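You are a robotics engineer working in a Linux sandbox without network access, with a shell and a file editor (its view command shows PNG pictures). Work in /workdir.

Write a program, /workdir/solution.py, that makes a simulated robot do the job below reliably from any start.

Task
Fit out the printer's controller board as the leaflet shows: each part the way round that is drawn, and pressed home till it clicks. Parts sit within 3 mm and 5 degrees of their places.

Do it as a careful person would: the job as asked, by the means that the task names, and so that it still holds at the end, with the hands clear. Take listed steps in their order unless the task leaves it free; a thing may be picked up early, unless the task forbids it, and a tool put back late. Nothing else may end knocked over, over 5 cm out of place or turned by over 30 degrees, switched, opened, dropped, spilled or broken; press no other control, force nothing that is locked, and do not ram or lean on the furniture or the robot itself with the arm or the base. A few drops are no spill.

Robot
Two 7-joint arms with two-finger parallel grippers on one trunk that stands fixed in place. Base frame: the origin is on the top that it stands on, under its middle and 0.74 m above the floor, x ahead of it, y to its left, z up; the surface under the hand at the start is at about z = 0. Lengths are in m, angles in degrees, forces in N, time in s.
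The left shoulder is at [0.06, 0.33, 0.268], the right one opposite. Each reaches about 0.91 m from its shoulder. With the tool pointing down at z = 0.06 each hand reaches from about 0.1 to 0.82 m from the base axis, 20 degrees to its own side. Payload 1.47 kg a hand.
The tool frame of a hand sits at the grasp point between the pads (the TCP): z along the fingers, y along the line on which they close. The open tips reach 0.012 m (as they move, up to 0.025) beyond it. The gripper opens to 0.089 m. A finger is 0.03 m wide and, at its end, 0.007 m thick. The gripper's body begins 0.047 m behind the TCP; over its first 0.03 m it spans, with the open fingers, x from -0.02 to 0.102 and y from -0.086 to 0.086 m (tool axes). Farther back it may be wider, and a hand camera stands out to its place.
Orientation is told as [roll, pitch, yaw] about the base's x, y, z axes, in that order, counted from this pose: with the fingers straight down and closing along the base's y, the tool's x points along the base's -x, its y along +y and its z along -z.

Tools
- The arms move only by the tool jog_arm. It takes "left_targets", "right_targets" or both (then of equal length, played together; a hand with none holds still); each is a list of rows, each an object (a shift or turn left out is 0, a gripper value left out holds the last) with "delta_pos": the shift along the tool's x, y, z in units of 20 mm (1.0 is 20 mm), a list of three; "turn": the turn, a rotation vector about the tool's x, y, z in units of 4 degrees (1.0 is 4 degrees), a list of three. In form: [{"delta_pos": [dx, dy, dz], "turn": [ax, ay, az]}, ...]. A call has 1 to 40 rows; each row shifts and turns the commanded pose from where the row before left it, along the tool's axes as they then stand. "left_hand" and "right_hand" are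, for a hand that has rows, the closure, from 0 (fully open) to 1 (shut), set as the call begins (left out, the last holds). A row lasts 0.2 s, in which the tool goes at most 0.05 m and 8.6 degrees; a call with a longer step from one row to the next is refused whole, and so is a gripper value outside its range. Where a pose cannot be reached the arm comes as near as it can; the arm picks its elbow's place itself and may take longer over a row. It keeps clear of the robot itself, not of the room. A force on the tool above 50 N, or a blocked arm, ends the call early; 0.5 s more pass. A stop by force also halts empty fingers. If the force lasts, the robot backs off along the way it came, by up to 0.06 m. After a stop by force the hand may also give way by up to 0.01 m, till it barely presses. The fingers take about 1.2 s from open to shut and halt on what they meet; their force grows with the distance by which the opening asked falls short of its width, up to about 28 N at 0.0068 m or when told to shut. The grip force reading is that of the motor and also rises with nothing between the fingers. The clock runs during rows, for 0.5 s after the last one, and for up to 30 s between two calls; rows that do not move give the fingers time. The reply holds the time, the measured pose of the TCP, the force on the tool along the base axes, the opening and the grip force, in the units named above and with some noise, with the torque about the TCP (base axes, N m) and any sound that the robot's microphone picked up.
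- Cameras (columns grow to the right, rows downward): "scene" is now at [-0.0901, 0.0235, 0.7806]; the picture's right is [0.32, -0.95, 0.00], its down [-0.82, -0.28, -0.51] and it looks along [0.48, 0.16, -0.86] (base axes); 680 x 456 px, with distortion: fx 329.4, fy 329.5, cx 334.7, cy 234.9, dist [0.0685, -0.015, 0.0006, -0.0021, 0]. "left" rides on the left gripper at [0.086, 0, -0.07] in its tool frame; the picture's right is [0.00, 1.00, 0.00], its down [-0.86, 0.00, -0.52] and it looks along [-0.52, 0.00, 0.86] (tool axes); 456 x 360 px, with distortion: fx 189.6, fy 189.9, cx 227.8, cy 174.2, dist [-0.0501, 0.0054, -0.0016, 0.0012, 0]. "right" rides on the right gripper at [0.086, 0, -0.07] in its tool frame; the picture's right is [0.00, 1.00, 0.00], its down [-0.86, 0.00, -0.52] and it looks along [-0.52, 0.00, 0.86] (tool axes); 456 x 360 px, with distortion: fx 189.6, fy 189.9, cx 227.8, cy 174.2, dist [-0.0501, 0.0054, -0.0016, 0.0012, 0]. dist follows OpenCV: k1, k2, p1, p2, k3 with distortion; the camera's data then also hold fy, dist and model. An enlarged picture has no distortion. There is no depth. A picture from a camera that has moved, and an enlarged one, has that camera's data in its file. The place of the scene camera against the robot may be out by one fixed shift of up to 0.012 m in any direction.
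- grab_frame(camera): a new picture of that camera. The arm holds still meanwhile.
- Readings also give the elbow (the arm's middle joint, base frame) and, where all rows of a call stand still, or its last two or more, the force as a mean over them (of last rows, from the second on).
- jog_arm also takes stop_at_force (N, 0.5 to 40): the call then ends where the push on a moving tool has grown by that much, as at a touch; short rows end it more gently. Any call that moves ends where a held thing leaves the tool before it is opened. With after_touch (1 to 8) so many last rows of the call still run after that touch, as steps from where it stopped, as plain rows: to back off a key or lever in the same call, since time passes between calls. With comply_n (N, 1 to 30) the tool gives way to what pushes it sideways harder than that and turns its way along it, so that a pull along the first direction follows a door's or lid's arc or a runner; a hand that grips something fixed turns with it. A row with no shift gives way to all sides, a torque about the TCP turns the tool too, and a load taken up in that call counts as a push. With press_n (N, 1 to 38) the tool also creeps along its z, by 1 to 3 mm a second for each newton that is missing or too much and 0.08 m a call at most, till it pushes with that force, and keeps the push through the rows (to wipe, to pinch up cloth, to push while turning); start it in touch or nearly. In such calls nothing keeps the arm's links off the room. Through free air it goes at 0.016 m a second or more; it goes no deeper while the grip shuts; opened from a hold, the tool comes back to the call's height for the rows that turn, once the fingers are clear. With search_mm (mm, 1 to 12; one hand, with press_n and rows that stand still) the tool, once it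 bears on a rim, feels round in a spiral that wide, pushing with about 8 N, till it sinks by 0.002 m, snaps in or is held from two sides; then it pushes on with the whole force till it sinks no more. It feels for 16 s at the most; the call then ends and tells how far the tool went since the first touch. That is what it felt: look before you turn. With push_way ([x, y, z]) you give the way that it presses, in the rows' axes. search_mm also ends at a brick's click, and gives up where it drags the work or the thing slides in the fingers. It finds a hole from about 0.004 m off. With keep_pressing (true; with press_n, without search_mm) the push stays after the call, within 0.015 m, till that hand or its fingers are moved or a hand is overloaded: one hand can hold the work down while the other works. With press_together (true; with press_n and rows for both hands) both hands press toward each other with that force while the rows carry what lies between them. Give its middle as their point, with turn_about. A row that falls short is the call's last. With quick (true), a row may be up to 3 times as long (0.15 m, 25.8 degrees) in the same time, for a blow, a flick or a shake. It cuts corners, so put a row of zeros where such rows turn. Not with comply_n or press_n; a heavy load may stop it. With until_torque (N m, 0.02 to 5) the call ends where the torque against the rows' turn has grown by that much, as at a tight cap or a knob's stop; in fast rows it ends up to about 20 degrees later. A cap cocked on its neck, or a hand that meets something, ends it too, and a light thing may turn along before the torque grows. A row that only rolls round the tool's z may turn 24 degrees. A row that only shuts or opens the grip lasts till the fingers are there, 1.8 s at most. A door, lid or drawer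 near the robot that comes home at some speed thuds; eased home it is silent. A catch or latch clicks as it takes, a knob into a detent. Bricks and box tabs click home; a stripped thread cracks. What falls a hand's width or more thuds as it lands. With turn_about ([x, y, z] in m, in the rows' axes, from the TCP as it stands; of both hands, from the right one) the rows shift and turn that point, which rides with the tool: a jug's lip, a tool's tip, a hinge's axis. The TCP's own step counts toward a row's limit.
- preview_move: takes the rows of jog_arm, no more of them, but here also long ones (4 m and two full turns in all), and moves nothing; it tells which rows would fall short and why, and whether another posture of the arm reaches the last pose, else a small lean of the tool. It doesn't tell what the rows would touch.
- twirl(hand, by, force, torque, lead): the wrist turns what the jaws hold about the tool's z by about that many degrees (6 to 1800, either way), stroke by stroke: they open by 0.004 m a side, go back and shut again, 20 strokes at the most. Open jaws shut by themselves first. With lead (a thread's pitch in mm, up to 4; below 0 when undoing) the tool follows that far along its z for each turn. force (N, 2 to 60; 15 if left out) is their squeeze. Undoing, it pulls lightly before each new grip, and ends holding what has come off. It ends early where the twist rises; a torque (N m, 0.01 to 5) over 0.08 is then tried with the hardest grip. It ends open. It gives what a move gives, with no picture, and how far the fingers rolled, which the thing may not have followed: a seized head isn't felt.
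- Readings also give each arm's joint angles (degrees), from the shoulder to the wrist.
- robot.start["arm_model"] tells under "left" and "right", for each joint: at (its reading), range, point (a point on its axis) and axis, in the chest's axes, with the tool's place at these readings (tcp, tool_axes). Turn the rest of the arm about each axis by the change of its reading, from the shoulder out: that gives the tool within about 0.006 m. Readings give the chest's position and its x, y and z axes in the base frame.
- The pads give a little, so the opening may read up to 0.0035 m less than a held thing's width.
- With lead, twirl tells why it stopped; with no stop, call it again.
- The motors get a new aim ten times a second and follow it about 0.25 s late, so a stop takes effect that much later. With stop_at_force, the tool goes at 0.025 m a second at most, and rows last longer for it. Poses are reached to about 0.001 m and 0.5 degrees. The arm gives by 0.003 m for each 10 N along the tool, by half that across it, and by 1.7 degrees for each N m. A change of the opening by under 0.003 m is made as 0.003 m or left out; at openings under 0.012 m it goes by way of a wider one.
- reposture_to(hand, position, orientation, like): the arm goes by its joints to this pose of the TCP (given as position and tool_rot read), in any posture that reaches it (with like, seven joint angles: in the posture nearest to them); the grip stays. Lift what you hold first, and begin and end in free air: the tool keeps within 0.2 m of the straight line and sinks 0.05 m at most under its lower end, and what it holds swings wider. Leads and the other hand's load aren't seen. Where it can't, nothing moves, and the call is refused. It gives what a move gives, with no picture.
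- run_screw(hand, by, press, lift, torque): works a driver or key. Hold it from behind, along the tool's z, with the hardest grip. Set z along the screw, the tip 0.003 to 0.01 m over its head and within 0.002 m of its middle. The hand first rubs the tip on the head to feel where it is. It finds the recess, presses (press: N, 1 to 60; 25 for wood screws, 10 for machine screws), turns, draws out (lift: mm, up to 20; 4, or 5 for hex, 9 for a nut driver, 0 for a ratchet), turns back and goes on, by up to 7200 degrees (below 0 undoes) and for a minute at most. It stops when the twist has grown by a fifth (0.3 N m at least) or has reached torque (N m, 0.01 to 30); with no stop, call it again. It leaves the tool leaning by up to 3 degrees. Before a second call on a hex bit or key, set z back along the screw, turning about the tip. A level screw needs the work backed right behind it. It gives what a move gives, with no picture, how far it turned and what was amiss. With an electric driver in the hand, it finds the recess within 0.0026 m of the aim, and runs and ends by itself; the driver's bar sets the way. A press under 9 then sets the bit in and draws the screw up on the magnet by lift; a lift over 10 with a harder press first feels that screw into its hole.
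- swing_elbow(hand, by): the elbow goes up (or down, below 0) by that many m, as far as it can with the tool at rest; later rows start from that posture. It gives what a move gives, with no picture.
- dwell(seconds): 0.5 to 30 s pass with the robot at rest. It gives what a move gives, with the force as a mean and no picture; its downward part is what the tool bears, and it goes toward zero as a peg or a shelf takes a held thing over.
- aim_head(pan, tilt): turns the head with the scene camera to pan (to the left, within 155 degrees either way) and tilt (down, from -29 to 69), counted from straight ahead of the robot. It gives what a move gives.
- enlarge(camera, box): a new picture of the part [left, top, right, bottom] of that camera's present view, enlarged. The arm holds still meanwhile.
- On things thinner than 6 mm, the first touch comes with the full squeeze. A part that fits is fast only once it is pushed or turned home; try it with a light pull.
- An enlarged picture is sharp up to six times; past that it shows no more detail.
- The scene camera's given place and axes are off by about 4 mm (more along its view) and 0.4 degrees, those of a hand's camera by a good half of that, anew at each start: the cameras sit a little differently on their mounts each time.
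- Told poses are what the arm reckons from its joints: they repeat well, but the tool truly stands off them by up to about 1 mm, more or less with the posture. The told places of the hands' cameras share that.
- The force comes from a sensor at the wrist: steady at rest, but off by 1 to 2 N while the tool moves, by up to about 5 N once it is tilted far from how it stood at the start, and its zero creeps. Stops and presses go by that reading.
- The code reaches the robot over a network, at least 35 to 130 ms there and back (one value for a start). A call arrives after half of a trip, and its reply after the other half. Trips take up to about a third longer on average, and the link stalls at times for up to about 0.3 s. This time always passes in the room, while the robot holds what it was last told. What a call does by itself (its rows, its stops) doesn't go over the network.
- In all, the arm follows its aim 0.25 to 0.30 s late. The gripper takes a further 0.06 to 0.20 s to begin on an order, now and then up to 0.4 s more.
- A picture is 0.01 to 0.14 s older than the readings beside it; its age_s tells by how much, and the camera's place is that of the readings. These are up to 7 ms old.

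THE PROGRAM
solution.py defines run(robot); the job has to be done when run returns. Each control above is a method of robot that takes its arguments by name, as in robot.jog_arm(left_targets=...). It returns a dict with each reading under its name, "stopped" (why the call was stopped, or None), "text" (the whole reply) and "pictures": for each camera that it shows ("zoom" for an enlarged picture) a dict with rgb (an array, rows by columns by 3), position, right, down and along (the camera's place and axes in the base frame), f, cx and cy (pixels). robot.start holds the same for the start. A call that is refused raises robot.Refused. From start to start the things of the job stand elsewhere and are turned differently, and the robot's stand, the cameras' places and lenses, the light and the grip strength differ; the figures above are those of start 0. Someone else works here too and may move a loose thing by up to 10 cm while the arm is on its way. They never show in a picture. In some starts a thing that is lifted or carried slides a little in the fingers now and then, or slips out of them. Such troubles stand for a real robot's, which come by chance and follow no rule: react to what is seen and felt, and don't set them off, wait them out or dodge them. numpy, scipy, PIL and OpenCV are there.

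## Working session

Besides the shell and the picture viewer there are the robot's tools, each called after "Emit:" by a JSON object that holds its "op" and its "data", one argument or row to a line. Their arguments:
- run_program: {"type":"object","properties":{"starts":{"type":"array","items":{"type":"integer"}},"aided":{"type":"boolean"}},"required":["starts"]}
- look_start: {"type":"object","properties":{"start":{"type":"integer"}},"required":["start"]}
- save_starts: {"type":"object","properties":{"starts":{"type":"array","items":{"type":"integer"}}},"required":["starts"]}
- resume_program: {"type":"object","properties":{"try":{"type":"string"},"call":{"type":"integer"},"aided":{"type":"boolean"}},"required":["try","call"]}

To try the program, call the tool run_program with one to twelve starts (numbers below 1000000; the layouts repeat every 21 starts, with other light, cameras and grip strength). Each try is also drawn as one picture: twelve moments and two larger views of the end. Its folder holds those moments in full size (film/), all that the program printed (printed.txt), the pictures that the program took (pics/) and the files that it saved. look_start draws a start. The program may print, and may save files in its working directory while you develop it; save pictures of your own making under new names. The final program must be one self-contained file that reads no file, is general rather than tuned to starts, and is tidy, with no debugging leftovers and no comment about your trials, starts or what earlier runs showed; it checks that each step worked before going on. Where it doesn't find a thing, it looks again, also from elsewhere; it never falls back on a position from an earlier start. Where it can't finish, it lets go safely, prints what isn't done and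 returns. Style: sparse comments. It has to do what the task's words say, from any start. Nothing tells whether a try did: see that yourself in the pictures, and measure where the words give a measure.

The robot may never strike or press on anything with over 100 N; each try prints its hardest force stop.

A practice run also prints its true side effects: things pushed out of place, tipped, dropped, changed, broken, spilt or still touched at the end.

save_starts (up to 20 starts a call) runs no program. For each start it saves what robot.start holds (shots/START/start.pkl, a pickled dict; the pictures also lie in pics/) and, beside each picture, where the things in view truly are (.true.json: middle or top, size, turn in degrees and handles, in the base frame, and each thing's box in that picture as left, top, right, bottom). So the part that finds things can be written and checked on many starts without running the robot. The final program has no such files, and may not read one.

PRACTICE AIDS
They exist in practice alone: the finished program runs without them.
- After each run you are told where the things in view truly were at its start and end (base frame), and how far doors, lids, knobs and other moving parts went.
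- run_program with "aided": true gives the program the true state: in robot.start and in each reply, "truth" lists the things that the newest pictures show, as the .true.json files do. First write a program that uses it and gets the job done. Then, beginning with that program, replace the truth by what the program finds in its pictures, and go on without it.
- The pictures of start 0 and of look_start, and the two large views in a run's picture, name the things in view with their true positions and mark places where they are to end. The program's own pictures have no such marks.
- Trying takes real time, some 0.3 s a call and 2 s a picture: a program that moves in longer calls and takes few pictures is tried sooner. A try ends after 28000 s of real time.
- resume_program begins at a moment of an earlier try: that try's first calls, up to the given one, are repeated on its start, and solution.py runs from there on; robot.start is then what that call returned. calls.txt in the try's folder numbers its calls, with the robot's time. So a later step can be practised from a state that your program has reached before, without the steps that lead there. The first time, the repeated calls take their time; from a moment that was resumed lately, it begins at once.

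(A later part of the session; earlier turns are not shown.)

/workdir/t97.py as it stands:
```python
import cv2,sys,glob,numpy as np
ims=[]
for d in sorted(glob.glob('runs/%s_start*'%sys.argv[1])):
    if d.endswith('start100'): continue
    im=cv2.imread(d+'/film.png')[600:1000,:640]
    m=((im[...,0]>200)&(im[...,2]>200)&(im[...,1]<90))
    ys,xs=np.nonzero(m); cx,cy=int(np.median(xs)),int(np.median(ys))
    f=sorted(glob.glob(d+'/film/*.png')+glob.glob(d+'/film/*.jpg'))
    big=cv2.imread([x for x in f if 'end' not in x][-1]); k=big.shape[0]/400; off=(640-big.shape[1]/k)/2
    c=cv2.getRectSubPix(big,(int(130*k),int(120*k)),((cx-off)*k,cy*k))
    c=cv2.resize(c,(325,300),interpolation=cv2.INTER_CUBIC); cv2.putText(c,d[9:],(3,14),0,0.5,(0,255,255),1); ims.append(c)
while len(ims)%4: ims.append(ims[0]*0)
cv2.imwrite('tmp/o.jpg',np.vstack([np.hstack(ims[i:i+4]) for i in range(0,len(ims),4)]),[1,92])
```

Emit:
{"op": "run_program", "data": {
  "starts": [124,125,126,127,128,129,130,131,132,133,134,135],
  "aided": false
}}

```text
start 124: the program ran to its end; ended at 1386 s after 846 calls; force stops 0; side effects: none; picture: runs/044_start124/film.png
truly, at the start (base frame, m): controller board middle [0.402, 0.296, 0.044], turned -135.0 degrees; pillar middle [0.216, 0.165, 0.018], turned -7.0 degrees; pillar middle [0.483, 0.206, 0.018], turned -165.0 degrees; yellow relay middle [0.218, 0.268, 0.008], turned -43.0 degrees; motor driver middle [0.773, 0.389, 0.008], turned 9.0 degrees; motor driver middle [0.281, 0.344, 0.008], turned 143.0 degrees; wide terminal middle [0.58, 0.234, 0.007], turned -48.0 degrees; motor driver middle [0.562, 0.422, 0.008], turned 165.0 degrees; motor driver middle [0.303, 0.473, 0.008], turned -141.0 degrees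; blue fuse middle [0.339, -0.042, 0.002], turned -2.0 degrees; blue fuse middle [0.16, 0.013, 0.002], turned -169.0 degrees; radio module middle [0.279, 0.14, 0.008], turned 109.0 degrees; motor driver middle [0.616, 0.43, 0.008], turned 148.0 degrees; narrow terminal middle [0.183, 0.09, 0.007], turned -148.0 degrees; narrow terminal middle [0.29, -0.067, 0.007], turned 141.0 degrees; memory card middle [0.323, -0.004, 0.02], turned -136.0 degrees
truly, at the end (base frame, m): controller board middle [0.401, 0.296, 0.044], turned -135.0 degrees; pillar middle [0.489, 0.332, 0.06], turned 87.0 degrees; pillar middle [0.364, 0.209, 0.06], turned -155.0 degrees; yellow relay middle [0.314, 0.269, 0.059], turned -136.0 degrees; motor driver middle [0.387, 0.231, 0.056], turned -135.0 degrees; motor driver middle [0.467, 0.31, 0.056], turned -136.0 degrees; wide terminal middle [0.426, 0.38, 0.054], turned -135.0 degrees; motor driver middle [0.447, 0.29, 0.056], turned -135.0 degrees; motor driver middle [0.407, 0.251, 0.057], turned -135.0 degrees; blue fuse middle [0.355, 0.309, 0.054], turned 45.0 degrees; blue fuse middle [0.336, 0.291, 0.055], turned 44.0 degrees; radio module middle [0.353, 0.257, 0.052], turned -135.0 degrees; motor driver middle [0.427, 0.271, 0.056], turned -135.0 degrees; narrow terminal middle [0.376, 0.33, 0.054], turned -136.0 degrees; narrow terminal middle [0.398, 0.352, 0.054], turned -135.0 degrees; memory card middle [0.446, 0.346, 0.058], turned -135.0 degrees
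All parts are fitted.

start 125: the program ran to its end; ended at 1270 s after 814 calls; force stops 0; side effects: none; picture: runs/044_start125/film.png
truly, at the start (base frame, m): controller board middle [0.387, 0.226, 0.044], turned -127.0 degrees; pillar middle [0.094, 0.149, 0.018], turned 58.0 degrees; pillar middle [0.148, 0.123, 0.018], turned 83.0 degrees; yellow relay middle [0.397, 0.051, 0.008], turned 62.0 degrees; motor driver middle [0.305, 0.405, 0.008], turned 50.0 degrees; motor driver middle [0.448, 0.402, 0.008], turned -57.0 degrees; wide terminal middle [0.487, 0.433, 0.007], turned -98.0 degrees; motor driver middle [0.254, 0.148, 0.008], turned 178.0 degrees; motor driver middle [0.243, 0.358, 0.008], turned -107.0 degrees; blue fuse middle [0.179, 0.351, 0.002], turned 137.0 degrees; blue fuse middle [0.198, 0.184, 0.002], turned -120.0 degrees; radio module middle [0.303, -0.103, 0.008], turned 157.0 degrees; motor driver middle [0.573, 0.343, 0.008], turned 47.0 degrees; narrow terminal middle [0.329, -0.007, 0.007], turned -157.0 degrees; narrow terminal middle [0.308, 0.038, 0.007], turned -111.0 degrees; memory card middle [0.141, -0.002, 0.02], turned -160.0 degrees
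truly, at the end (base frame, m): controller board middle [0.387, 0.227, 0.044], turned -127.0 degrees; pillar middle [0.362, 0.134, 0.06], turned -28.0 degrees; pillar middle [0.47, 0.274, 0.06], turned 170.0 degrees; yellow relay middle [0.304, 0.187, 0.059], turned 53.0 degrees; motor driver middle [0.433, 0.227, 0.056], turned -127.0 degrees; motor driver middle [0.45, 0.249, 0.056], turned -128.0 degrees; wide terminal middle [0.4, 0.312, 0.054], turned -128.0 degrees; motor driver middle [0.382, 0.16, 0.056], turned -128.0 degrees; motor driver middle [0.416, 0.205, 0.056], turned -127.0 degrees; blue fuse middle [0.323, 0.213, 0.053], turned -127.0 degrees; blue fuse middle [0.339, 0.233, 0.054], turned -128.0 degrees; radio module middle [0.345, 0.181, 0.052], turned -127.0 degrees; motor driver middle [0.399, 0.182, 0.056], turned -127.0 degrees; narrow terminal middle [0.357, 0.256, 0.054], turned 53.0 degrees; narrow terminal middle [0.376, 0.281, 0.054], turned -127.0 degrees; memory card middle [0.424, 0.281, 0.058], turned -129.0 degrees
All parts are fitted.

start 126: the program ran to its end; ended at 1320 s after 847 calls; force stops 2, the hardest at 52 N; side effects: none; picture: runs/044_start126/film.png
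truly, at the start (base frame, m): controller board middle [0.267, 0.364, 0.044], turned 119.0 degrees; pillar middle [0.205, 0.255, 0.018], turned 119.0 degrees; pillar middle [0.1, 0.194, 0.018], turned -23.0 degrees; yellow relay middle [0.115, 0.062, 0.008], turned 46.0 degrees; motor driver middle [0.423, 0.111, 0.008], turned -46.0 degrees; motor driver middle [0.668, 0.531, 0.008], turned 116.0 degrees; wide terminal middle [0.55, 0.245, 0.007], turned 76.0 degrees; motor driver middle [0.51, 0.301, 0.008], turned -135.0 degrees; motor driver middle [0.272, 0.165, 0.008], turned 120.0 degrees; blue fuse middle [0.066, 0.138, 0.002], turned -71.0 degrees; blue fuse middle [0.335, 0.175, 0.002], turned -95.0 degrees; radio module middle [0.209, 0.097, 0.008], turned 172.0 degrees; motor driver middle [0.621, 0.572, 0.008], turned 163.0 degrees; narrow terminal middle [0.186, 0.138, 0.007], turned -130.0 degrees; narrow terminal middle [0.35, -0.053, 0.007], turned 72.0 degrees; memory card middle [0.235, -0.023, 0.02], turned -146.0 degrees
truly, at the end (base frame, m): controller board middle [0.266, 0.364, 0.044], turned 119.0 degrees; pillar middle [0.193, 0.423, 0.06], turned -76.0 degrees; pillar middle [0.278, 0.269, 0.06], turned 26.0 degrees; yellow relay middle [0.263, 0.456, 0.059], turned -61.0 degrees; motor driver middle [0.235, 0.346, 0.056], turned 119.0 degrees; motor driver middle [0.208, 0.395, 0.056], turned 119.0 degrees; wide terminal middle [0.34, 0.318, 0.054], turned 119.0 degrees; motor driver middle [0.249, 0.322, 0.056], turned 119.0 degrees; motor driver middle [0.262, 0.297, 0.056], turned 119.0 degrees; blue fuse middle [0.278, 0.428, 0.054], turned -60.0 degrees; blue fuse middle [0.291, 0.405, 0.054], turned -61.0 degrees; radio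 module middle [0.242, 0.421, 0.052], turned 119.0 degrees; motor driver middle [0.221, 0.371, 0.056], turned 119.0 degrees; narrow terminal middle [0.321, 0.353, 0.054], turned 119.0 degrees; narrow terminal middle [0.305, 0.38, 0.054], turned 119.0 degrees; memory card middle [0.302, 0.308, 0.058], turned 119.0 degrees
All parts are fitted.

start 127: the program ran to its end; ended at 1251 s after 811 calls; force stops 1, the hardest at 50 N; side effects: none; picture: runs/044_start127/film.png
truly, at the start (base frame, m): controller board middle [0.525, 0.075, 0.044], turned -84.0 degrees; pillar middle [0.29, 0.07, 0.018], turned -55.0 degrees; pillar middle [0.319, -0.168, 0.018], turned -101.0 degrees; yellow relay middle [0.215, 0.13, 0.008], turned -57.0 degrees; motor driver middle [0.539, -0.073, 0.008], turned -165.0 degrees; motor driver middle [0.819, 0.092, 0.008], turned 101.0 degrees; wide terminal middle [0.755, 0.035, 0.007], turned 94.0 degrees; motor driver middle [0.645, 0.098, 0.008], turned -139.0 degrees; motor driver middle [0.642, -0.117, 0.008], turned -71.0 degrees; blue fuse middle [0.451, 0.285, 0.002], turned -13.0 degrees; blue fuse middle [0.391, 0.002, 0.002], turned -87.0 degrees; radio module middle [0.403, 0.105, 0.008], turned -8.0 degrees; motor driver middle [0.722, -0.075, 0.008], turned -166.0 degrees; narrow terminal middle [0.329, 0.048, 0.007], turned -79.0 degrees; narrow terminal middle [0.2, -0.001, 0.007], turned 149.0 degrees; memory card middle [0.304, -0.029, 0.02], turned 180.0 degrees
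truly, at the end (base frame, m): controller board middle [0.524, 0.075, 0.044], turned -84.0 degrees; pillar middle [0.551, 0.167, 0.06], turned -23.0 degrees; pillar middle [0.571, -0.008, 0.06], turned -73.0 degrees; yellow relay middle [0.492, -0.011, 0.059], turned 97.0 degrees; motor driver middle [0.56, 0.079, 0.056], turned -83.0 degrees; motor driver middle [0.567, 0.024, 0.056], turned -84.0 degrees; wide terminal middle [0.474, 0.146, 0.054], turned 96.0 degrees; motor driver middle [0.554, 0.135, 0.057], turned -84.0 degrees; motor driver middle [0.557, 0.107, 0.056], turned -83.0 degrees; blue fuse middle [0.485, 0.047, 0.054], turned 95.0 degrees; blue fuse middle [0.488, 0.021, 0.053], turned -83.0 degrees; radio module middle [0.525, 0.013, 0.052], turned -84.0 degrees; motor driver middle [0.563, 0.051, 0.056], turned -84.0 degrees; narrow terminal middle [0.479, 0.106, 0.054], turned 96.0 degrees; narrow terminal middle [0.482, 0.075, 0.054], turned 96.0 degrees; memory card middle [0.513, 0.14, 0.058], turned -84.0 degrees
All parts are fitted.

start 128: the program ran to its end; ended at 1240 s after 795 calls; force stops 1, the hardest at 50 N; side effects: none; picture: runs/044_start128/film.png
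truly, at the start (base frame, m): controller board middle [0.565, 0.089, 0.044], turned 93.0 degrees; pillar middle [0.461, -0.129, 0.018], turned 48.0 degrees; pillar middle [0.675, 0.041, 0.018], turned -54.0 degrees; yellow relay middle [0.415, 0.085, 0.008], turned -89.0 degrees; motor driver middle [0.719, 0.114, 0.008], turned 41.0 degrees; motor driver middle [0.74, -0.069, 0.008], turned 54.0 degrees; wide terminal middle [0.693, -0.006, 0.007], turned -136.0 degrees; motor driver middle [0.53, -0.058, 0.008], turned -168.0 degrees; motor driver middle [0.682, -0.129, 0.008], turned 14.0 degrees; blue fuse middle [0.241, 0.172, 0.002], turned -6.0 degrees; blue fuse middle [0.609, -0.122, 0.002], turned 17.0 degrees; radio module middle [0.43, 0.031, 0.008], turned 127.0 degrees; motor driver middle [0.682, 0.222, 0.008], turned 159.0 degrees; narrow terminal middle [0.327, -0.1, 0.007], turned 24.0 degrees; narrow terminal middle [0.485, -0.071, 0.007], turned 21.0 degrees; memory card middle [0.265, -0.007, 0.02], turned 179.0 degrees
truly, at the end (base frame, m): controller board middle [0.565, 0.089, 0.044], turned 93.0 degrees; pillar middle [0.524, 0.175, 0.06], turned 79.0 degrees; pillar middle [0.534, -0.001, 0.06], turned -58.0 degrees; yellow relay middle [0.603, 0.173, 0.059], turned -86.0 degrees; motor driver middle [0.529, 0.087, 0.056], turned 93.0 degrees; wide terminal middle [0.611, 0.015, 0.054], turned -87.0 degrees; motor driver middle [0.526, 0.143, 0.056], turned 93.0 degrees; motor driver middle [0.531, 0.059, 0.056], turned 92.0 degrees; blue fuse middle [0.604, 0.141, 0.054], turned -86.0 degrees; blue fuse middle [0.605, 0.115, 0.054], turned -86.0 degrees; radio module middle [0.568, 0.151, 0.052], turned 93.0 degrees; motor driver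 middle [0.532, 0.031, 0.056], turned 93.0 degrees; narrow terminal middle [0.607, 0.086, 0.054], turned 93.0 degrees; narrow terminal middle [0.609, 0.055, 0.054], turned 93.0 degrees; memory card middle [0.573, 0.023, 0.059], turned 93.0 degrees; fan bridge middle [0.529, 0.087, 0.087], turned -87.0 degrees
All parts are fitted.

start 129: the program ran to its end; ended at 1173 s after 762 calls; force stops 0; side effects: none; picture: runs/044_start129/film.png
truly, at the start (base frame, m): controller board middle [0.34, 0.27, 0.044], turned -134.0 degrees; pillar middle [0.265, 0.132, 0.018], turned -176.0 degrees; pillar middle [0.291, 0.092, 0.018], turned -53.0 degrees; yellow relay middle [0.217, 0.174, 0.008], turned -15.0 degrees; motor driver middle [0.592, 0.546, 0.008], turned 140.0 degrees; motor driver middle [0.714, 0.428, 0.008], turned -114.0 degrees; wide terminal middle [0.701, 0.482, 0.007], turned -28.0 degrees; motor driver middle [0.482, 0.486, 0.008], turned -154.0 degrees; motor driver middle [0.426, 0.182, 0.008], turned 166.0 degrees; blue fuse middle [0.255, 0.017, 0.002], turned 145.0 degrees; blue fuse middle [0.572, 0.371, 0.002], turned 80.0 degrees; radio module middle [0.191, 0.072, 0.008], turned -81.0 degrees; motor driver middle [0.53, 0.314, 0.008], turned 112.0 degrees; narrow terminal middle [0.228, -0.101, 0.007], turned 10.0 degrees; narrow terminal middle [0.354, 0.136, 0.007], turned -88.0 degrees; memory card middle [0.331, 0.002, 0.02], turned -143.0 degrees
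truly, at the end (base frame, m): controller board middle [0.339, 0.27, 0.044], turned -134.0 degrees; pillar middle [0.427, 0.309, 0.06], turned -126.0 degrees; pillar middle [0.305, 0.182, 0.06], turned -40.0 degrees; yellow relay middle [0.252, 0.239, 0.06], turned 47.0 degrees; motor driver middle [0.346, 0.225, 0.056], turned -134.0 degrees; motor driver middle [0.327, 0.205, 0.056], turned -134.0 degrees; wide terminal middle [0.362, 0.354, 0.054], turned -134.0 degrees; motor driver middle [0.365, 0.245, 0.056], turned -134.0 degrees; motor driver middle [0.404, 0.286, 0.056], turned -134.0 degrees; blue fuse middle [0.274, 0.263, 0.053], turned -134.0 degrees; blue fuse middle [0.292, 0.282, 0.054], turned -134.0 degrees; radio module middle [0.292, 0.23, 0.052], turned -134.0 degrees; motor driver middle [0.385, 0.265, 0.056], turned -134.0 degrees; narrow terminal middle [0.313, 0.303, 0.054], turned -133.0 degrees; narrow terminal middle [0.334, 0.325, 0.054], turned -134.0 degrees; memory card middle [0.382, 0.321, 0.058], turned -133.0 degrees
All parts are fitted.

start 130: the program ran to its end; ended at 1076 s after 722 calls; force stops 0; side effects: none; picture: runs/044_start130/film.png
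truly, at the start (base frame, m): controller board middle [0.408, 0.215, 0.044], turned -25.0 degrees; pillar middle [0.275, 0.076, 0.018], turned -83.0 degrees; pillar middle [0.345, 0.385, 0.018], turned 166.0 degrees; yellow relay middle [0.314, -0.096, 0.008], turned -50.0 degrees; motor driver middle [0.544, 0.368, 0.008], turned 127.0 degrees; motor driver middle [0.447, 0.589, 0.008], turned -27.0 degrees; wide terminal middle [0.507, 0.408, 0.007], turned -145.0 degrees; motor driver middle [0.404, 0.028, 0.008], turned -74.0 degrees; motor driver middle [0.605, 0.432, 0.008], turned -43.0 degrees; blue fuse middle [0.227, 0.196, 0.002], turned -78.0 degrees; blue fuse middle [0.415, -0.058, 0.002], turned -8.0 degrees; radio module middle [0.293, 0.338, 0.008], turned -12.0 degrees; motor driver middle [0.504, 0.467, 0.008], turned -143.0 degrees; narrow terminal middle [0.142, 0.056, 0.007], turned 117.0 degrees; narrow terminal middle [0.242, 0.281, 0.007], turned -33.0 degrees; memory card middle [0.248, -0.048, 0.02], turned -135.0 degrees
truly, at the end (base frame, m): controller board middle [0.408, 0.215, 0.044], turned -25.0 degrees; pillar middle [0.502, 0.211, 0.06], turned -48.0 degrees; pillar middle [0.343, 0.284, 0.06], turned 138.0 degrees; yellow relay middle [0.465, 0.142, 0.059], turned 156.0 degrees; motor driver middle [0.397, 0.259, 0.056], turned -24.0 degrees; motor driver middle [0.473, 0.224, 0.056], turned -24.0 degrees; wide terminal middle [0.321, 0.208, 0.054], turned -25.0 degrees; motor driver middle [0.372, 0.271, 0.056], turned -25.0 degrees; motor driver middle [0.448, 0.236, 0.056], turned -25.0 degrees; blue fuse middle [0.412, 0.166, 0.054], turned 154.0 degrees; blue fuse middle [0.436, 0.156, 0.054], turned 156.0 degrees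; radio module middle [0.461, 0.183, 0.052], turned -25.0 degrees; motor driver middle [0.423, 0.247, 0.056], turned -25.0 degrees; narrow terminal middle [0.386, 0.179, 0.054], turned 156.0 degrees; narrow terminal middle [0.357, 0.192, 0.054], turned 155.0 degrees; memory card middle [0.346, 0.239, 0.058], turned -24.0 degrees
All parts are fitted.

start 131: the program ran to its end; ended at 1188 s after 714 calls; force stops 0; side effects: none; picture: runs/044_start131/film.png
truly, at the start (base frame, m): controller board middle [0.283, 0.252, 0.044], turned -117.0 degrees; pillar middle [0.291, -0.067, 0.018], turned -98.0 degrees; pillar middle [0.071, 0.064, 0.018], turned -170.0 degrees; yellow relay middle [0.395, 0.054, 0.008], turned -40.0 degrees; motor driver middle [0.657, 0.472, 0.008], turned 166.0 degrees; motor driver middle [0.478, 0.294, 0.008], turned 0.0 degrees; wide terminal middle [0.324, 0.52, 0.007], turned 34.0 degrees; motor driver middle [0.452, 0.39, 0.008], turned -8.0 degrees; motor driver middle [0.683, 0.425, 0.008], turned -104.0 degrees; blue fuse middle [0.456, 0.218, 0.002], turned -43.0 degrees; blue fuse middle [0.534, 0.244, 0.002], turned 170.0 degrees; radio module middle [0.443, 0.17, 0.008], turned 48.0 degrees; motor driver middle [0.374, 0.125, 0.008], turned -132.0 degrees; narrow terminal middle [0.07, 0.168, 0.007], turned -85.0 degrees; narrow terminal middle [0.146, 0.102, 0.007], turned -113.0 degrees; memory card middle [0.188, -0.046, 0.02], turned -127.0 degrees
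truly, at the end (base frame, m): controller board middle [0.283, 0.251, 0.044], turned -117.0 degrees; pillar middle [0.276, 0.156, 0.06], turned 95.0 degrees; yellow relay middle [0.209, 0.197, 0.059], turned -117.0 degrees; motor driver middle [0.316, 0.235, 0.056], turned -116.0 degrees; motor driver middle [0.341, 0.285, 0.056], turned -117.0 degrees; wide terminal middle [0.28, 0.338, 0.054], turned 63.0 degrees; motor driver middle [0.328, 0.26, 0.056], turned -117.0 degrees; motor driver middle [0.303, 0.21, 0.056], turned -117.0 degrees; blue fuse middle [0.235, 0.249, 0.054], turned 62.0 degrees; blue fuse middle [0.224, 0.226, 0.054], turned 63.0 degrees; radio module middle [0.25, 0.199, 0.052], turned -117.0 degrees; motor driver middle [0.29, 0.185, 0.056], turned -116.0 degrees; narrow terminal middle [0.248, 0.275, 0.054], turned 63.0 degrees; narrow terminal middle [0.262, 0.303, 0.054], turned 63.0 degrees; memory card middle [0.31, 0.312, 0.058], turned -116.0 degrees; fan bridge middle [0.316, 0.235, 0.087], turned 63.0 degrees
All parts are fitted.

start 132: the program ran to its end; ended at 1173 s after 744 calls; force stops 0; side effects: none; picture: runs/044_start132/film.png
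truly, at the start (base frame, m): controller board middle [0.358, -0.14, 0.044], turned -177.0 degrees; pillar middle [0.465, -0.311, 0.018], turned -95.0 degrees; pillar middle [0.143, -0.22, 0.018], turned 173.0 degrees; yellow relay middle [0.423, -0.256, 0.008], turned 132.0 degrees; motor driver middle [0.193, 0.102, 0.008], turned 56.0 degrees; motor driver middle [0.077, 0.051, 0.008], turned -85.0 degrees; wide terminal middle [0.371, 0.089, 0.007], turned -171.0 degrees; motor driver middle [0.113, -0.004, 0.008], turned 67.0 degrees; motor driver middle [0.166, 0.163, 0.008], turned -146.0 degrees; blue fuse middle [0.218, -0.301, 0.002], turned 109.0 degrees; blue fuse middle [0.265, -0.27, 0.002], turned 111.0 degrees; radio module middle [0.209, -0.131, 0.008], turned 166.0 degrees; motor driver middle [0.205, 0.295, 0.008], turned 132.0 degrees; narrow terminal middle [0.217, -0.007, 0.007], turned 123.0 degrees; narrow terminal middle [0.05, -0.211, 0.007], turned 124.0 degrees; memory card middle [0.358, -0.378, 0.02], turned -86.0 degrees
truly, at the end (base frame, m): controller board middle [0.357, -0.14, 0.044], turned -177.0 degrees; pillar middle [0.448, -0.171, 0.06], turned -69.0 degrees; yellow relay middle [0.273, -0.102, 0.059], turned -178.0 degrees; wide terminal middle [0.431, -0.094, 0.054], turned 3.0 degrees; blue fuse middle [0.305, -0.1, 0.053], turned -176.0 degrees; blue fuse middle [0.331, -0.099, 0.055], turned -177.0 degrees; radio module middle [0.295, -0.137, 0.053], turned -177.0 degrees; narrow terminal middle [0.391, -0.096, 0.054], turned 3.0 degrees; narrow terminal middle [0.36, -0.097, 0.054], turned 3.0 degrees; memory card middle [0.423, -0.132, 0.058], turned -176.0 degrees; fan bridge middle [0.359, -0.175, 0.087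], turned -177.0 degrees
All parts are fitted.

start 133: the program ran to its end; ended at 1246 s after 817 calls; force stops 0; side effects: none; picture: runs/044_start133/film.png
truly, at the start (base frame, m): controller board middle [0.365, 0.242, 0.044], turned -135.0 degrees; pillar middle [0.232, -0.096, 0.018], turned -163.0 degrees; pillar middle [0.298, 0.339, 0.018], turned 111.0 degrees; yellow relay middle [0.187, 0.263, 0.008], turned -35.0 degrees; motor driver middle [0.576, 0.37, 0.008], turned 21.0 degrees; motor driver middle [0.396, 0.116, 0.008], turned -173.0 degrees; wide terminal middle [0.49, 0.332, 0.007], turned 118.0 degrees; motor driver middle [0.445, 0.507, 0.008], turned -113.0 degrees; motor driver middle [0.368, 0.435, 0.008], turned -44.0 degrees; blue fuse middle [0.501, 0.239, 0.002], turned 139.0 degrees; blue fuse middle [0.182, 0.15, 0.002], turned -15.0 degrees; radio module middle [0.238, 0.146, 0.008], turned -72.0 degrees; motor driver middle [0.337, 0.398, 0.008], turned -130.0 degrees; narrow terminal middle [0.472, 0.164, 0.007], turned -138.0 degrees; narrow terminal middle [0.364, -0.026, 0.007], turned -105.0 degrees; memory card middle [0.229, -0.014, 0.02], turned -121.0 degrees
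truly, at the end (base frame, m): controller board middle [0.365, 0.242, 0.044], turned -135.0 degrees; pillar middle [0.328, 0.155, 0.06], turned 66.0 degrees; yellow relay middle [0.277, 0.215, 0.059], turned -135.0 degrees; motor driver middle [0.37, 0.197, 0.056], turned -136.0 degrees; motor driver middle [0.43, 0.256, 0.056], turned -135.0 degrees; wide terminal middle [0.389, 0.325, 0.054], turned -135.0 degrees; motor driver middle [0.35, 0.177, 0.056], turned -135.0 degrees; motor driver middle [0.39, 0.216, 0.056], turned -135.0 degrees; blue fuse middle [0.299, 0.237, 0.053], turned -135.0 degrees; blue fuse middle [0.318, 0.255, 0.053], turned -136.0 degrees; radio module middle [0.316, 0.203, 0.052], turned -136.0 degrees; motor driver middle [0.41, 0.236, 0.056], turned -135.0 degrees; narrow terminal middle [0.339, 0.276, 0.054], turned 45.0 degrees; narrow terminal middle [0.361, 0.297, 0.054], turned 44.0 degrees; memory card middle [0.409, 0.291, 0.058], turned -135.0 degrees; fan bridge middle [0.39, 0.216, 0.087], turned 45.0 degrees
All parts are fitted.

start 134: the program ran to its end; ended at 1201 s after 783 calls; force stops 1, the hardest at 50 N; side effects: none; picture: runs/044_start134/film.png
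truly, at the start (base frame, m): controller board middle [0.345, 0.203, 0.044], turned -131.0 degrees; pillar middle [0.091, 0.045, 0.018], turned -23.0 degrees; pillar middle [0.33, 0.014, 0.018], turned 147.0 degrees; yellow relay middle [0.137, -0.041, 0.008], turned 164.0 degrees; motor driver middle [0.465, 0.443, 0.008], turned 131.0 degrees; motor driver middle [0.493, 0.314, 0.008], turned -107.0 degrees; wide terminal middle [0.59, 0.362, 0.007], turned 46.0 degrees; motor driver middle [0.373, 0.38, 0.008], turned -102.0 degrees; motor driver middle [0.436, 0.068, 0.008], turned 66.0 degrees; blue fuse middle [0.236, 0.323, 0.002], turned 58.0 degrees; blue fuse middle [0.196, 0.279, 0.002], turned 66.0 degrees; radio module middle [0.183, 0.102, 0.008], turned 150.0 degrees; motor driver middle [0.5, 0.376, 0.008], turned 20.0 degrees; narrow terminal middle [0.346, -0.104, 0.007], turned 56.0 degrees; narrow terminal middle [0.377, 0.082, 0.007], turned -133.0 degrees; memory card middle [0.173, -0.088, 0.02], turned -140.0 degrees
truly, at the end (base frame, m): controller board middle [0.345, 0.203, 0.044], turned -131.0 degrees; pillar middle [0.314, 0.114, 0.06], turned 16.0 degrees; pillar middle [0.43, 0.246, 0.06], turned 164.0 degrees; yellow relay middle [0.26, 0.17, 0.059], turned 49.0 degrees; motor driver middle [0.335, 0.138, 0.056], turned -131.0 degrees; motor driver middle [0.372, 0.18, 0.056], turned -131.0 degrees; wide terminal middle [0.364, 0.288, 0.054], turned 49.0 degrees; motor driver middle [0.391, 0.201, 0.056], turned -131.0 degrees; motor driver middle [0.409, 0.222, 0.056], turned -131.0 degrees; blue fuse middle [0.298, 0.213, 0.054], turned -131.0 degrees; blue fuse middle [0.281, 0.194, 0.054], turned -131.0 degrees; radio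 module middle [0.3, 0.161, 0.052], turned -131.0 degrees; motor driver middle [0.354, 0.159, 0.056], turned -131.0 degrees; narrow terminal middle [0.317, 0.235, 0.054], turned 49.0 degrees; narrow terminal middle [0.338, 0.258, 0.054], turned 49.0 degrees; memory card middle [0.386, 0.256, 0.058], turned -131.0 degrees
All parts are fitted.

start 135: the program ran to its end; ended at 1182 s after 754 calls; force stops 0; side effects: none; picture: runs/044_start135/film.png
truly, at the start (base frame, m): controller board middle [0.171, -0.131, 0.044], turned 170.0 degrees; pillar middle [0.369, -0.105, 0.018], turned 129.0 degrees; yellow relay middle [0.26, -0.315, 0.008], turned 59.0 degrees; motor driver middle [0.175, 0.195, 0.008], turned -142.0 degrees; motor driver middle [0.407, 0.003, 0.008], turned -63.0 degrees; wide terminal middle [0.238, 0.134, 0.007], turned -58.0 degrees; motor driver middle [0.226, 0.086, 0.008], turned 109.0 degrees; motor driver middle [0.229, -0.002, 0.008], turned 87.0 degrees; blue fuse middle [0.177, -0.279, 0.002], turned -8.0 degrees; blue fuse middle [0.344, -0.253, 0.002], turned 103.0 degrees; radio module middle [0.39, -0.329, 0.008], turned 13.0 degrees; motor driver middle [0.139, 0.075, 0.008], turned -34.0 degrees; narrow terminal middle [0.011, -0.231, 0.007], turned -9.0 degrees; narrow terminal middle [0.352, -0.163, 0.007], turned -174.0 degrees; memory card middle [0.322, -0.443, 0.02], turned -93.0 degrees; fan bridge middle [0.379, 0.154, 0.009], turned 88.0 degrees
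truly, at the end (base frame, m): controller board middle [0.171, -0.131, 0.044], turned 171.0 degrees; pillar middle [0.252, -0.181, 0.06], turned 134.0 degrees; yellow relay middle [0.097, -0.076, 0.059], turned -9.0 degrees; motor driver middle [0.11, -0.157, 0.056], turned 171.0 degrees; motor driver middle [0.138, -0.162, 0.056], turned 171.0 degrees; wide terminal middle [0.253, -0.102, 0.054], turned -9.0 degrees; motor driver middle [0.166, -0.167, 0.056], turned 170.0 degrees; motor driver middle [0.221, -0.176, 0.056], turned 170.0 degrees; blue fuse middle [0.155, -0.086, 0.054], turned 170.0 degrees; blue fuse middle [0.129, -0.081, 0.055], turned 171.0 degrees; radio module middle [0.111, -0.115, 0.052], turned 171.0 degrees; narrow terminal middle [0.183, -0.091, 0.054], turned -10.0 degrees; narrow terminal middle [0.214, -0.096, 0.054], turned 170.0 degrees; memory card middle [0.237, -0.138, 0.058], turned 170.0 degrees; fan bridge middle [0.166, -0.167, 0.087], turned -9.0 degrees
All parts are fitted.
```

```bash
cd /workdir; cmp solution.py tmp/solution_044.py && echo same; wc solution.py; python t97.py 044; for s in $(seq 124 135); do echo -n "$s: "; grep -c dwell runs/044_start$s/calls.txt; done; ls runs/044_start124; cat tmp/chk43.py | head -60
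```

```text
same
  2582  17310 129073 solution.py
124: 2
125: 0
126: 1
127: 1
128: 0
129: 0
130: 0
131: 0
132: 0
133: 1
134: 0
135: 0
calls.txt
film
film.png
pics
printed.txt
solution.py
import numpy as np
from dv import *
D={
112:"b .365 .242 -135;p .327 .154 .06 0;p .453 .278 .06 0;y .277 .215 .06 44;d .37 .197 .056 -135;d .43 .256 .056 -136;w .389 .325 .054 -136;d .35 .177 .056 -135;d .39 .216 .056 -135;f .3 .237 .054 45;f .318 .255 .054 -136;r .316 .203 .053 -136;d .41 .236 .056 -135;n .361 .297 .054 -135;n .339 .276 .054 -136;c .409 .291 .058 -135",
113:"b .345 .203 -131;p .315 .113 .06 0;p .431 .246 .06 0;y .26 .169 .06 -132;d .335 .137 .056 -131;d .372 .18 .056 -131;w .364 .288 .054 49;d .391 .201 .056 -131;d .409 .222 .056 -131;f .298 .213 .054 -131;f .281 .193 .054 49;r .3 .161 .052 -131;d .354 .159 .056 -131;n .317 .235 .054 49;n .338 .258 .054 49;c .386 .255 .058 -131",
114:"b .171 -.131 170;p .252 -.182 .06 0;y .097 -.076 .06 -10;d .11 -.158 .056 170;d .138 -.162 .056 171;w .253 -.103 .054 -10;d .165 -.167 .056 170;d .221 -.176 .056 170;f .155 -.086 .053 169;f .129 -.082 .054 170;r .111 -.115 .053 171;n .183 -.091 .054 171;n .214 -.096 .054 170;c .237 -.138 .058 170;g .165 -.167 .087 -10",
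115:"b .409 .296 -139;p .366 .212 .06 0;p .5 .327 .06 0;y .32 .274 .059 -139;d .391 .232 .056 -139;d .412 .251 .056 -139;w .439 .378 .054 -139;d .454 .288 .056 -139;d .475 .306 .056 -139;f .344 .295 .053 -138;f .363 .312 .053 -140;r .359 .26 .052 -139;d .433 .269 .056 -139;n .385 .331 .054 -139;n .409 .352 .054 -139;c .456 .343 .059 -140",
116:"b .362 .458 135;p .274 .494 .06 0;p .398 .37 .06 0;y .333 .545 .059 -45;d .356 .412 .056 135;d .336 .432 .056 135;w .445 .434 .054 135;d .297 .472 .056 135;d .376 .392 .056 135;f .374 .504 .053 -45;f .356 .522 .054 -46;r .322 .506 .052 135;d .316 .452 .056 135;n .395 .484 .054 135;n .417 .462 .054 135;c .411 .414 .058 135",
117:"b .464 .572 114;p .468 .477 .06 0;p .395 .637 .06 0;y .469 .664 .059 -66;d .454 .506 .056 114;d .42 .582 .056 114;w .533 .519 .054 114;d .443 .531 .056 114;d .408 .608 .056 114;f .482 .634 .054 -66;f .492 .611 .053 -65;r .444 .631 .052 114;d .431 .557 .056 114;n .504 .584 .054 114;n .517 .556 .054 114;c .495 .513 .058 115",
118:"b .351 .411 2;p .262 .444 .06 0;p .438 .451 .06 0;y .435 .373 .06 -178;d .406 .449 .056 2;d .322 .446 .056 2;w .277 .367 .054 2;d .378 .448 .056 2;d .294 .445 .056 2;f .403 .371 .054 -179;f .377 .37 .054 -178;r .413 .408 .052 2;d .35 .447 .056 2;n .317 .368 .054 -178;n .348 .369 .054 -178;c .285 .405 .058 1",
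119:"b .278 .19 -136;p .366 .226 .06 0;p .24 .102 .06 0;y .189 .162 .059 -136;d .323 .184 .056 -136;d .283 .144 .056 -136;w .302 .273 .054 -136;d .263 .125 .056 -135;d .303 .164 .056 -136;f .231 .203 .054 -135;f .212 .185 .054 -136;r .229 .151 .052 -136;d .343 .203 .056 -136;n .252 .223 .054 44;n .274 .245 .054 45;c .322 .239 .058 -135",
120:"b .403 .276 -135;p .491 .312 .06 0;p .366 .188 .06 0;y .315 .248 .059 -135;d .428 .251 .056 -135;d .468 .29 .056 -135;w .427 .359 .054 45;d .448 .27 .056 -135;d .408 .231 .056 -135;f .356 .289 .054 -136;f .338 .27 .053 -135;r .355 .236 .053 -135;d .389 .211 .056 -135;n .377 .309 .054 45;n .398 .331 .054 -135;c .446 .325 .058 -134",
121:"b .34 .281 -127;p .317 .189 .06 0;p .422 .33 .06 0;y .258 .24 .059 53;d .352 .237 .056 -127;d .386 .282 .056 -126;w .352 .367 .054 -127;d .369 .259 .056 -127;d .335 .214 .056 -127;f .276 .266 .053 -127;f .292 .287 .054 53;r .298 .235 .052 -127;d .402 .304 .056 -127;n .309 .31 .054 54;n .328 .335 .054 53;c .376 .336 .058 -128",
122:"b .258 .166 43;p .169 .133 .06 0;y .347 .19 .059 -136;d .254 .211 .057 42;d .213 .173 .056 43;w .23 .083 .054 43;d .192 .154 .056 43;d .275 .23 .056 42;f .304 .151 .054 42;f .323 .169 .053 -136;r .308 .203 .052 42;d .234 .192 .056 43;n .26 .11 .054 42;n .283 .131 .054 42;c .212 .118 .058 42;g .234 .192 .087 43",
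123:"b .335 .347 126;p .358 .255 .06 0;y .32 .438 .059 -54;d .339 .281 .056 126;d .289 .348 .057 127;w .414 .311 .054 126;d .323 .303 .056 126;d .306 .326 .056 126;f .339 .412 .054 -54;f .354 .391 .054 -54;r .303 .401 .052 126;d .273 .371 .056 126;n .39 .343 .054 126;n .372 .368 .054 126;c .377 .297 .058 127;g .306 .326 .087 127"}
K=dict(p=PILLAR,y=RELAY,d=DRIVER,w=WIDE,f=FUSE,r=RADIO,n=NARROW,c=CARD,g=BRIDGE)
bm=BOARD.shape.middle
for s,t in D.items():
    it=[x.split() for x in t.split(';')]; b=[float(v) for v in it[0][1:]]
    B=flat(b[0],b[1],b[2]); B=shifted(B,-B[:3,:3]@(bm*(1,1,0)))
    worst=(0,''); wa=0
    for k,*v in it[1:]:
        v=np.array(v,float); kind=K[k]
        e=min(norm(apply(B@seat,kind.shape.middle)-v[:3]) for seat in kind.seats)*1000
        per=360/kind.turns; a=0 if k=='p' else abs((v[3]-b[2]+per/2)%per-per/2)
        worst=max(worst,(round(e,1),kind.name)); wa=max(wa,a)
    print(s,len(it)-1,'parts listed; worst mm',worst,'worst deg',wa)
```

View /workdir/tmp/o.jpg

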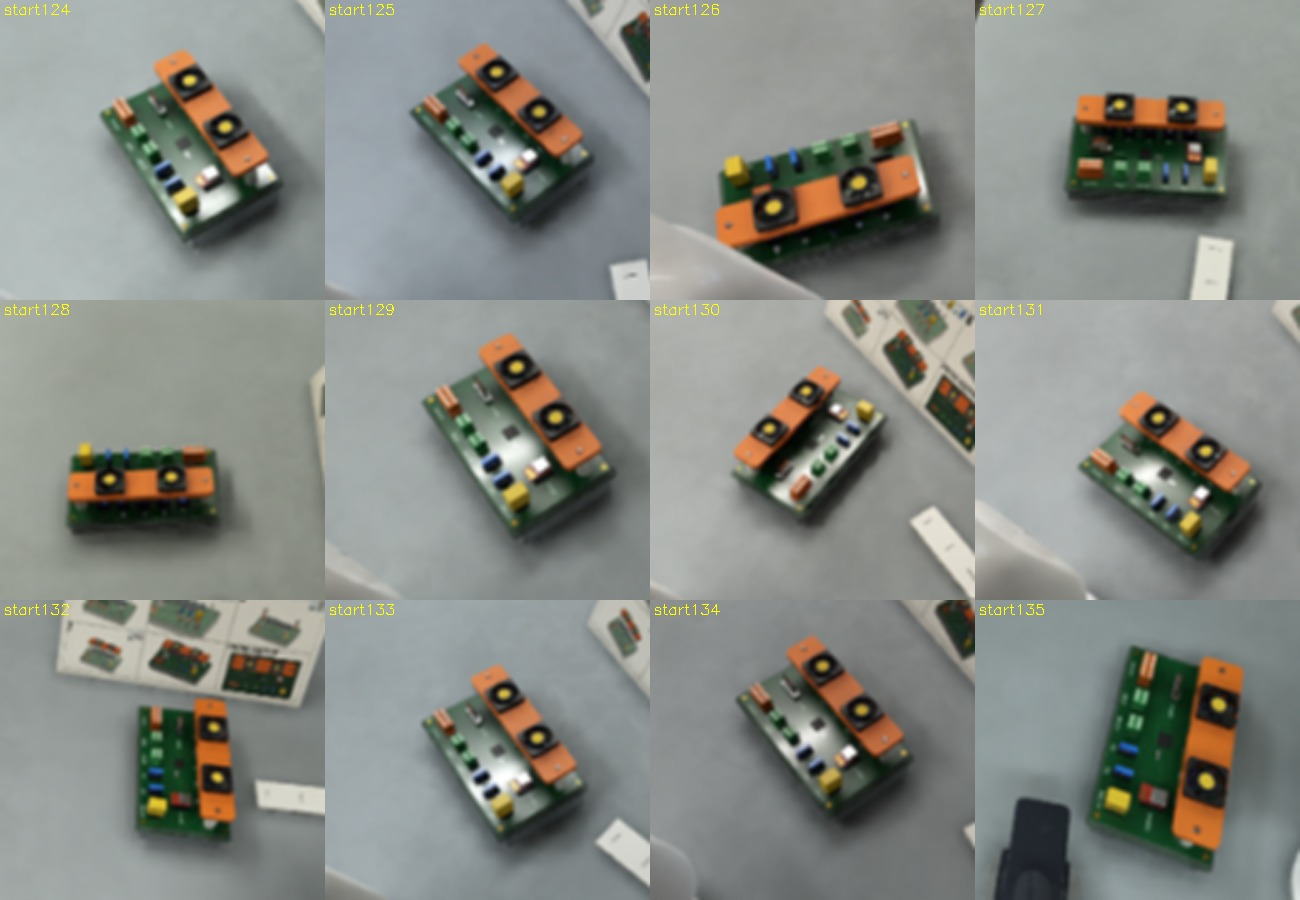

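```bash
cd /workdir; cat t97.py; for s in $(seq 124 135); do echo "== $s"; cat runs/044_start$s/printed.txt | head -30; done; grep -n dwell solution.py; for s in 124 126 127 133; do grep -n -B3 -A2 dwell runs/044_start$s/calls.txt | cut -c1-220; done
```

```text
import cv2,sys,glob,numpy as np
ims=[]
for d in sorted(glob.glob('runs/%s_start*'%sys.argv[1])):
    if d.endswith('start100'): continue
    im=cv2.imread(d+'/film.png')[600:1000,:640]
    m=((im[...,0]>200)&(im[...,2]>200)&(im[...,1]<90))
    ys,xs=np.nonzero(m); cx,cy=int(np.median(xs)),int(np.median(ys))
    f=sorted(glob.glob(d+'/film/*.png')+glob.glob(d+'/film/*.jpg'))
    big=cv2.imread([x for x in f if 'end' not in x][-1]); k=big.shape[0]/400; off=(640-big.shape[1]/k)/2
    c=cv2.getRectSubPix(big,(int(130*k),int(120*k)),((cx-off)*k,cy*k))
    c=cv2.resize(c,(325,300),interpolation=cv2.INTER_CUBIC); cv2.putText(c,d[9:],(3,14),0,0.5,(0,255,255),1); ims.append(c)
while len(ims)%4: ims.append(ims[0]*0)
cv2.imwrite('tmp/o.jpg',np.vstack([np.hstack(ims[i:i+4]) for i in range(0,len(ims),4)]),[1,92])
== 124
All parts are fitted.
== 125
All parts are fitted.
== 126
All parts are fitted.
== 127
All parts are fitted.
== 128
All parts are fitted.
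== 129
All parts are fitted.
== 130
All parts are fitted.
== 131
All parts are fitted.
== 132
All parts are fitted.
== 133
All parts are fitted.
== 134
All parts are fitted.
== 135
All parts are fitted.
1177:            self.rig.call('dwell', seconds=0.8)
95-95 172.1 s jog_arm
96-96 172.2 s enlarge
97-97 175.7 s reposture_to
98:98 177.2 s dwell
99-99 178.8 s reposture_to
100-100 180.9 s jog_arm
--
650-650 1070.7 s jog_arm
651-651 1070.9 s enlarge
652-652 1074.0 s reposture_to
653:653 1075.5 s dwell
654-654 1077.1 s jog_arm
655-655 1079.2 s reposture_to
234-234 382.7 s jog_arm
235-235 382.8 s enlarge
236-236 385.5 s reposture_to
237:237 386.8 s dwell
238-238 388.9 s reposture_to
239-239 391.7 s jog_arm
163-163 268.1 s reposture_to
164-164 270.0 s reposture_to
165-165 270.8 s reposture_to
166:166 272.1 s dwell
167-167 274.9 s reposture_to
168-168 277.3 s reposture_to
563-563 862.1 s jog_arm
564-564 863.7 s jog_arm
565-565 864.8 s jog_arm
566:566 866.2 s dwell
567-567 867.2 s jog_arm
568-568 872.6 s reposture_to
```

```bash
cd /workdir; sed -n 1160,1190p solution.py; echo ----; grep -nE "open\(|imread|imwrite|pickle|np\.load|np\.save|truth|debug|TODO" solution.py; echo ----; grep -nE "#.*(start [0-9]|trial|earlier run|try [0-9])" solution.py; grep -nE "^(import|from) " solution.py; grep -n "print(" solution.py; python -m py_compile solution.py && echo compiled; for s in $(seq 124 135); do cmp solution.py runs/044_start$s/solution.py; done
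```

```text
        mate, other = self.other.hand, self.other.rest if other is None else other
        hand = place(forward(mate, other), hand_balls(self.other.width)[::2])
        things = [thing for thing in self.rig.things if thing not in ignored and thing.base not in self.rig.arms]
        load = self.other.load
        if load and load.kind.large and load not in ignored:
            hand = place(forward(mate, other), self.other.balls())
        balls = np.vstack([column_balls(mate), arm_balls(mate, other), hand])
        # The robot keeps its arms well off each other's shoulder.
        balls[:len(COLUMN) + len(LINKS[1]), 3] += 0 if self.rig.troubles % 2 else 0.015
        return Space(self.hand, things, balls, self.rig.area, self.barred)

    def command(self, tool, aim, **args):
        """Makes a move that is to end at this aim; returns why it stopped early, if it did."""
        reply = self.rig.call(tool, **args)
        stopped = reply['stopped']
        self.aim = self.T if stopped or any('out of reach' in key for key in reply) else aim
        if stopped and 'left the tool' in stopped:
            self.rig.call('dwell', seconds=0.8)
        for arm in self.rig.arms:
            if arm.load and (arm.width < 0.4 * arm.holds_at or not arm.squeezes):
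                raise self.rig.lose(arm.load, 'slipped out of the fingers')
        return stopped

    def jog(self, path=(), still=1, width=None, **options):
        poses = [self.aim, *path]
        steps = [inv(a) @ b for a, b in zip(poses, path)]
        rows = [{'delta_pos': (T[:3, 3] / 0.02).tolist(),
                 'turn': (Rotation.from_matrix(T[:3, :3]).as_rotvec(degrees=True) / 4).tolist()} for T in steps]
        if width is not None:
            options[f'{self.hand}_hand'] = float(np.clip(1 - width / OPEN, 0, 1))
        return self.command('jog_arm', poses[-1], **{f'{self.hand}_targets': rows + [{}] * still}, **options)
----
----
2:import collections
3:import functools
4:import itertools
6:import cv2
7:import numpy as np
8:from scipy.spatial.transform import Rotation
2579:        print(f'Stopped: {trouble}.')
2582:    print(f'Not fitted: {", ".join(left)}.' if left else 'All parts are fitted.')
compiled
```

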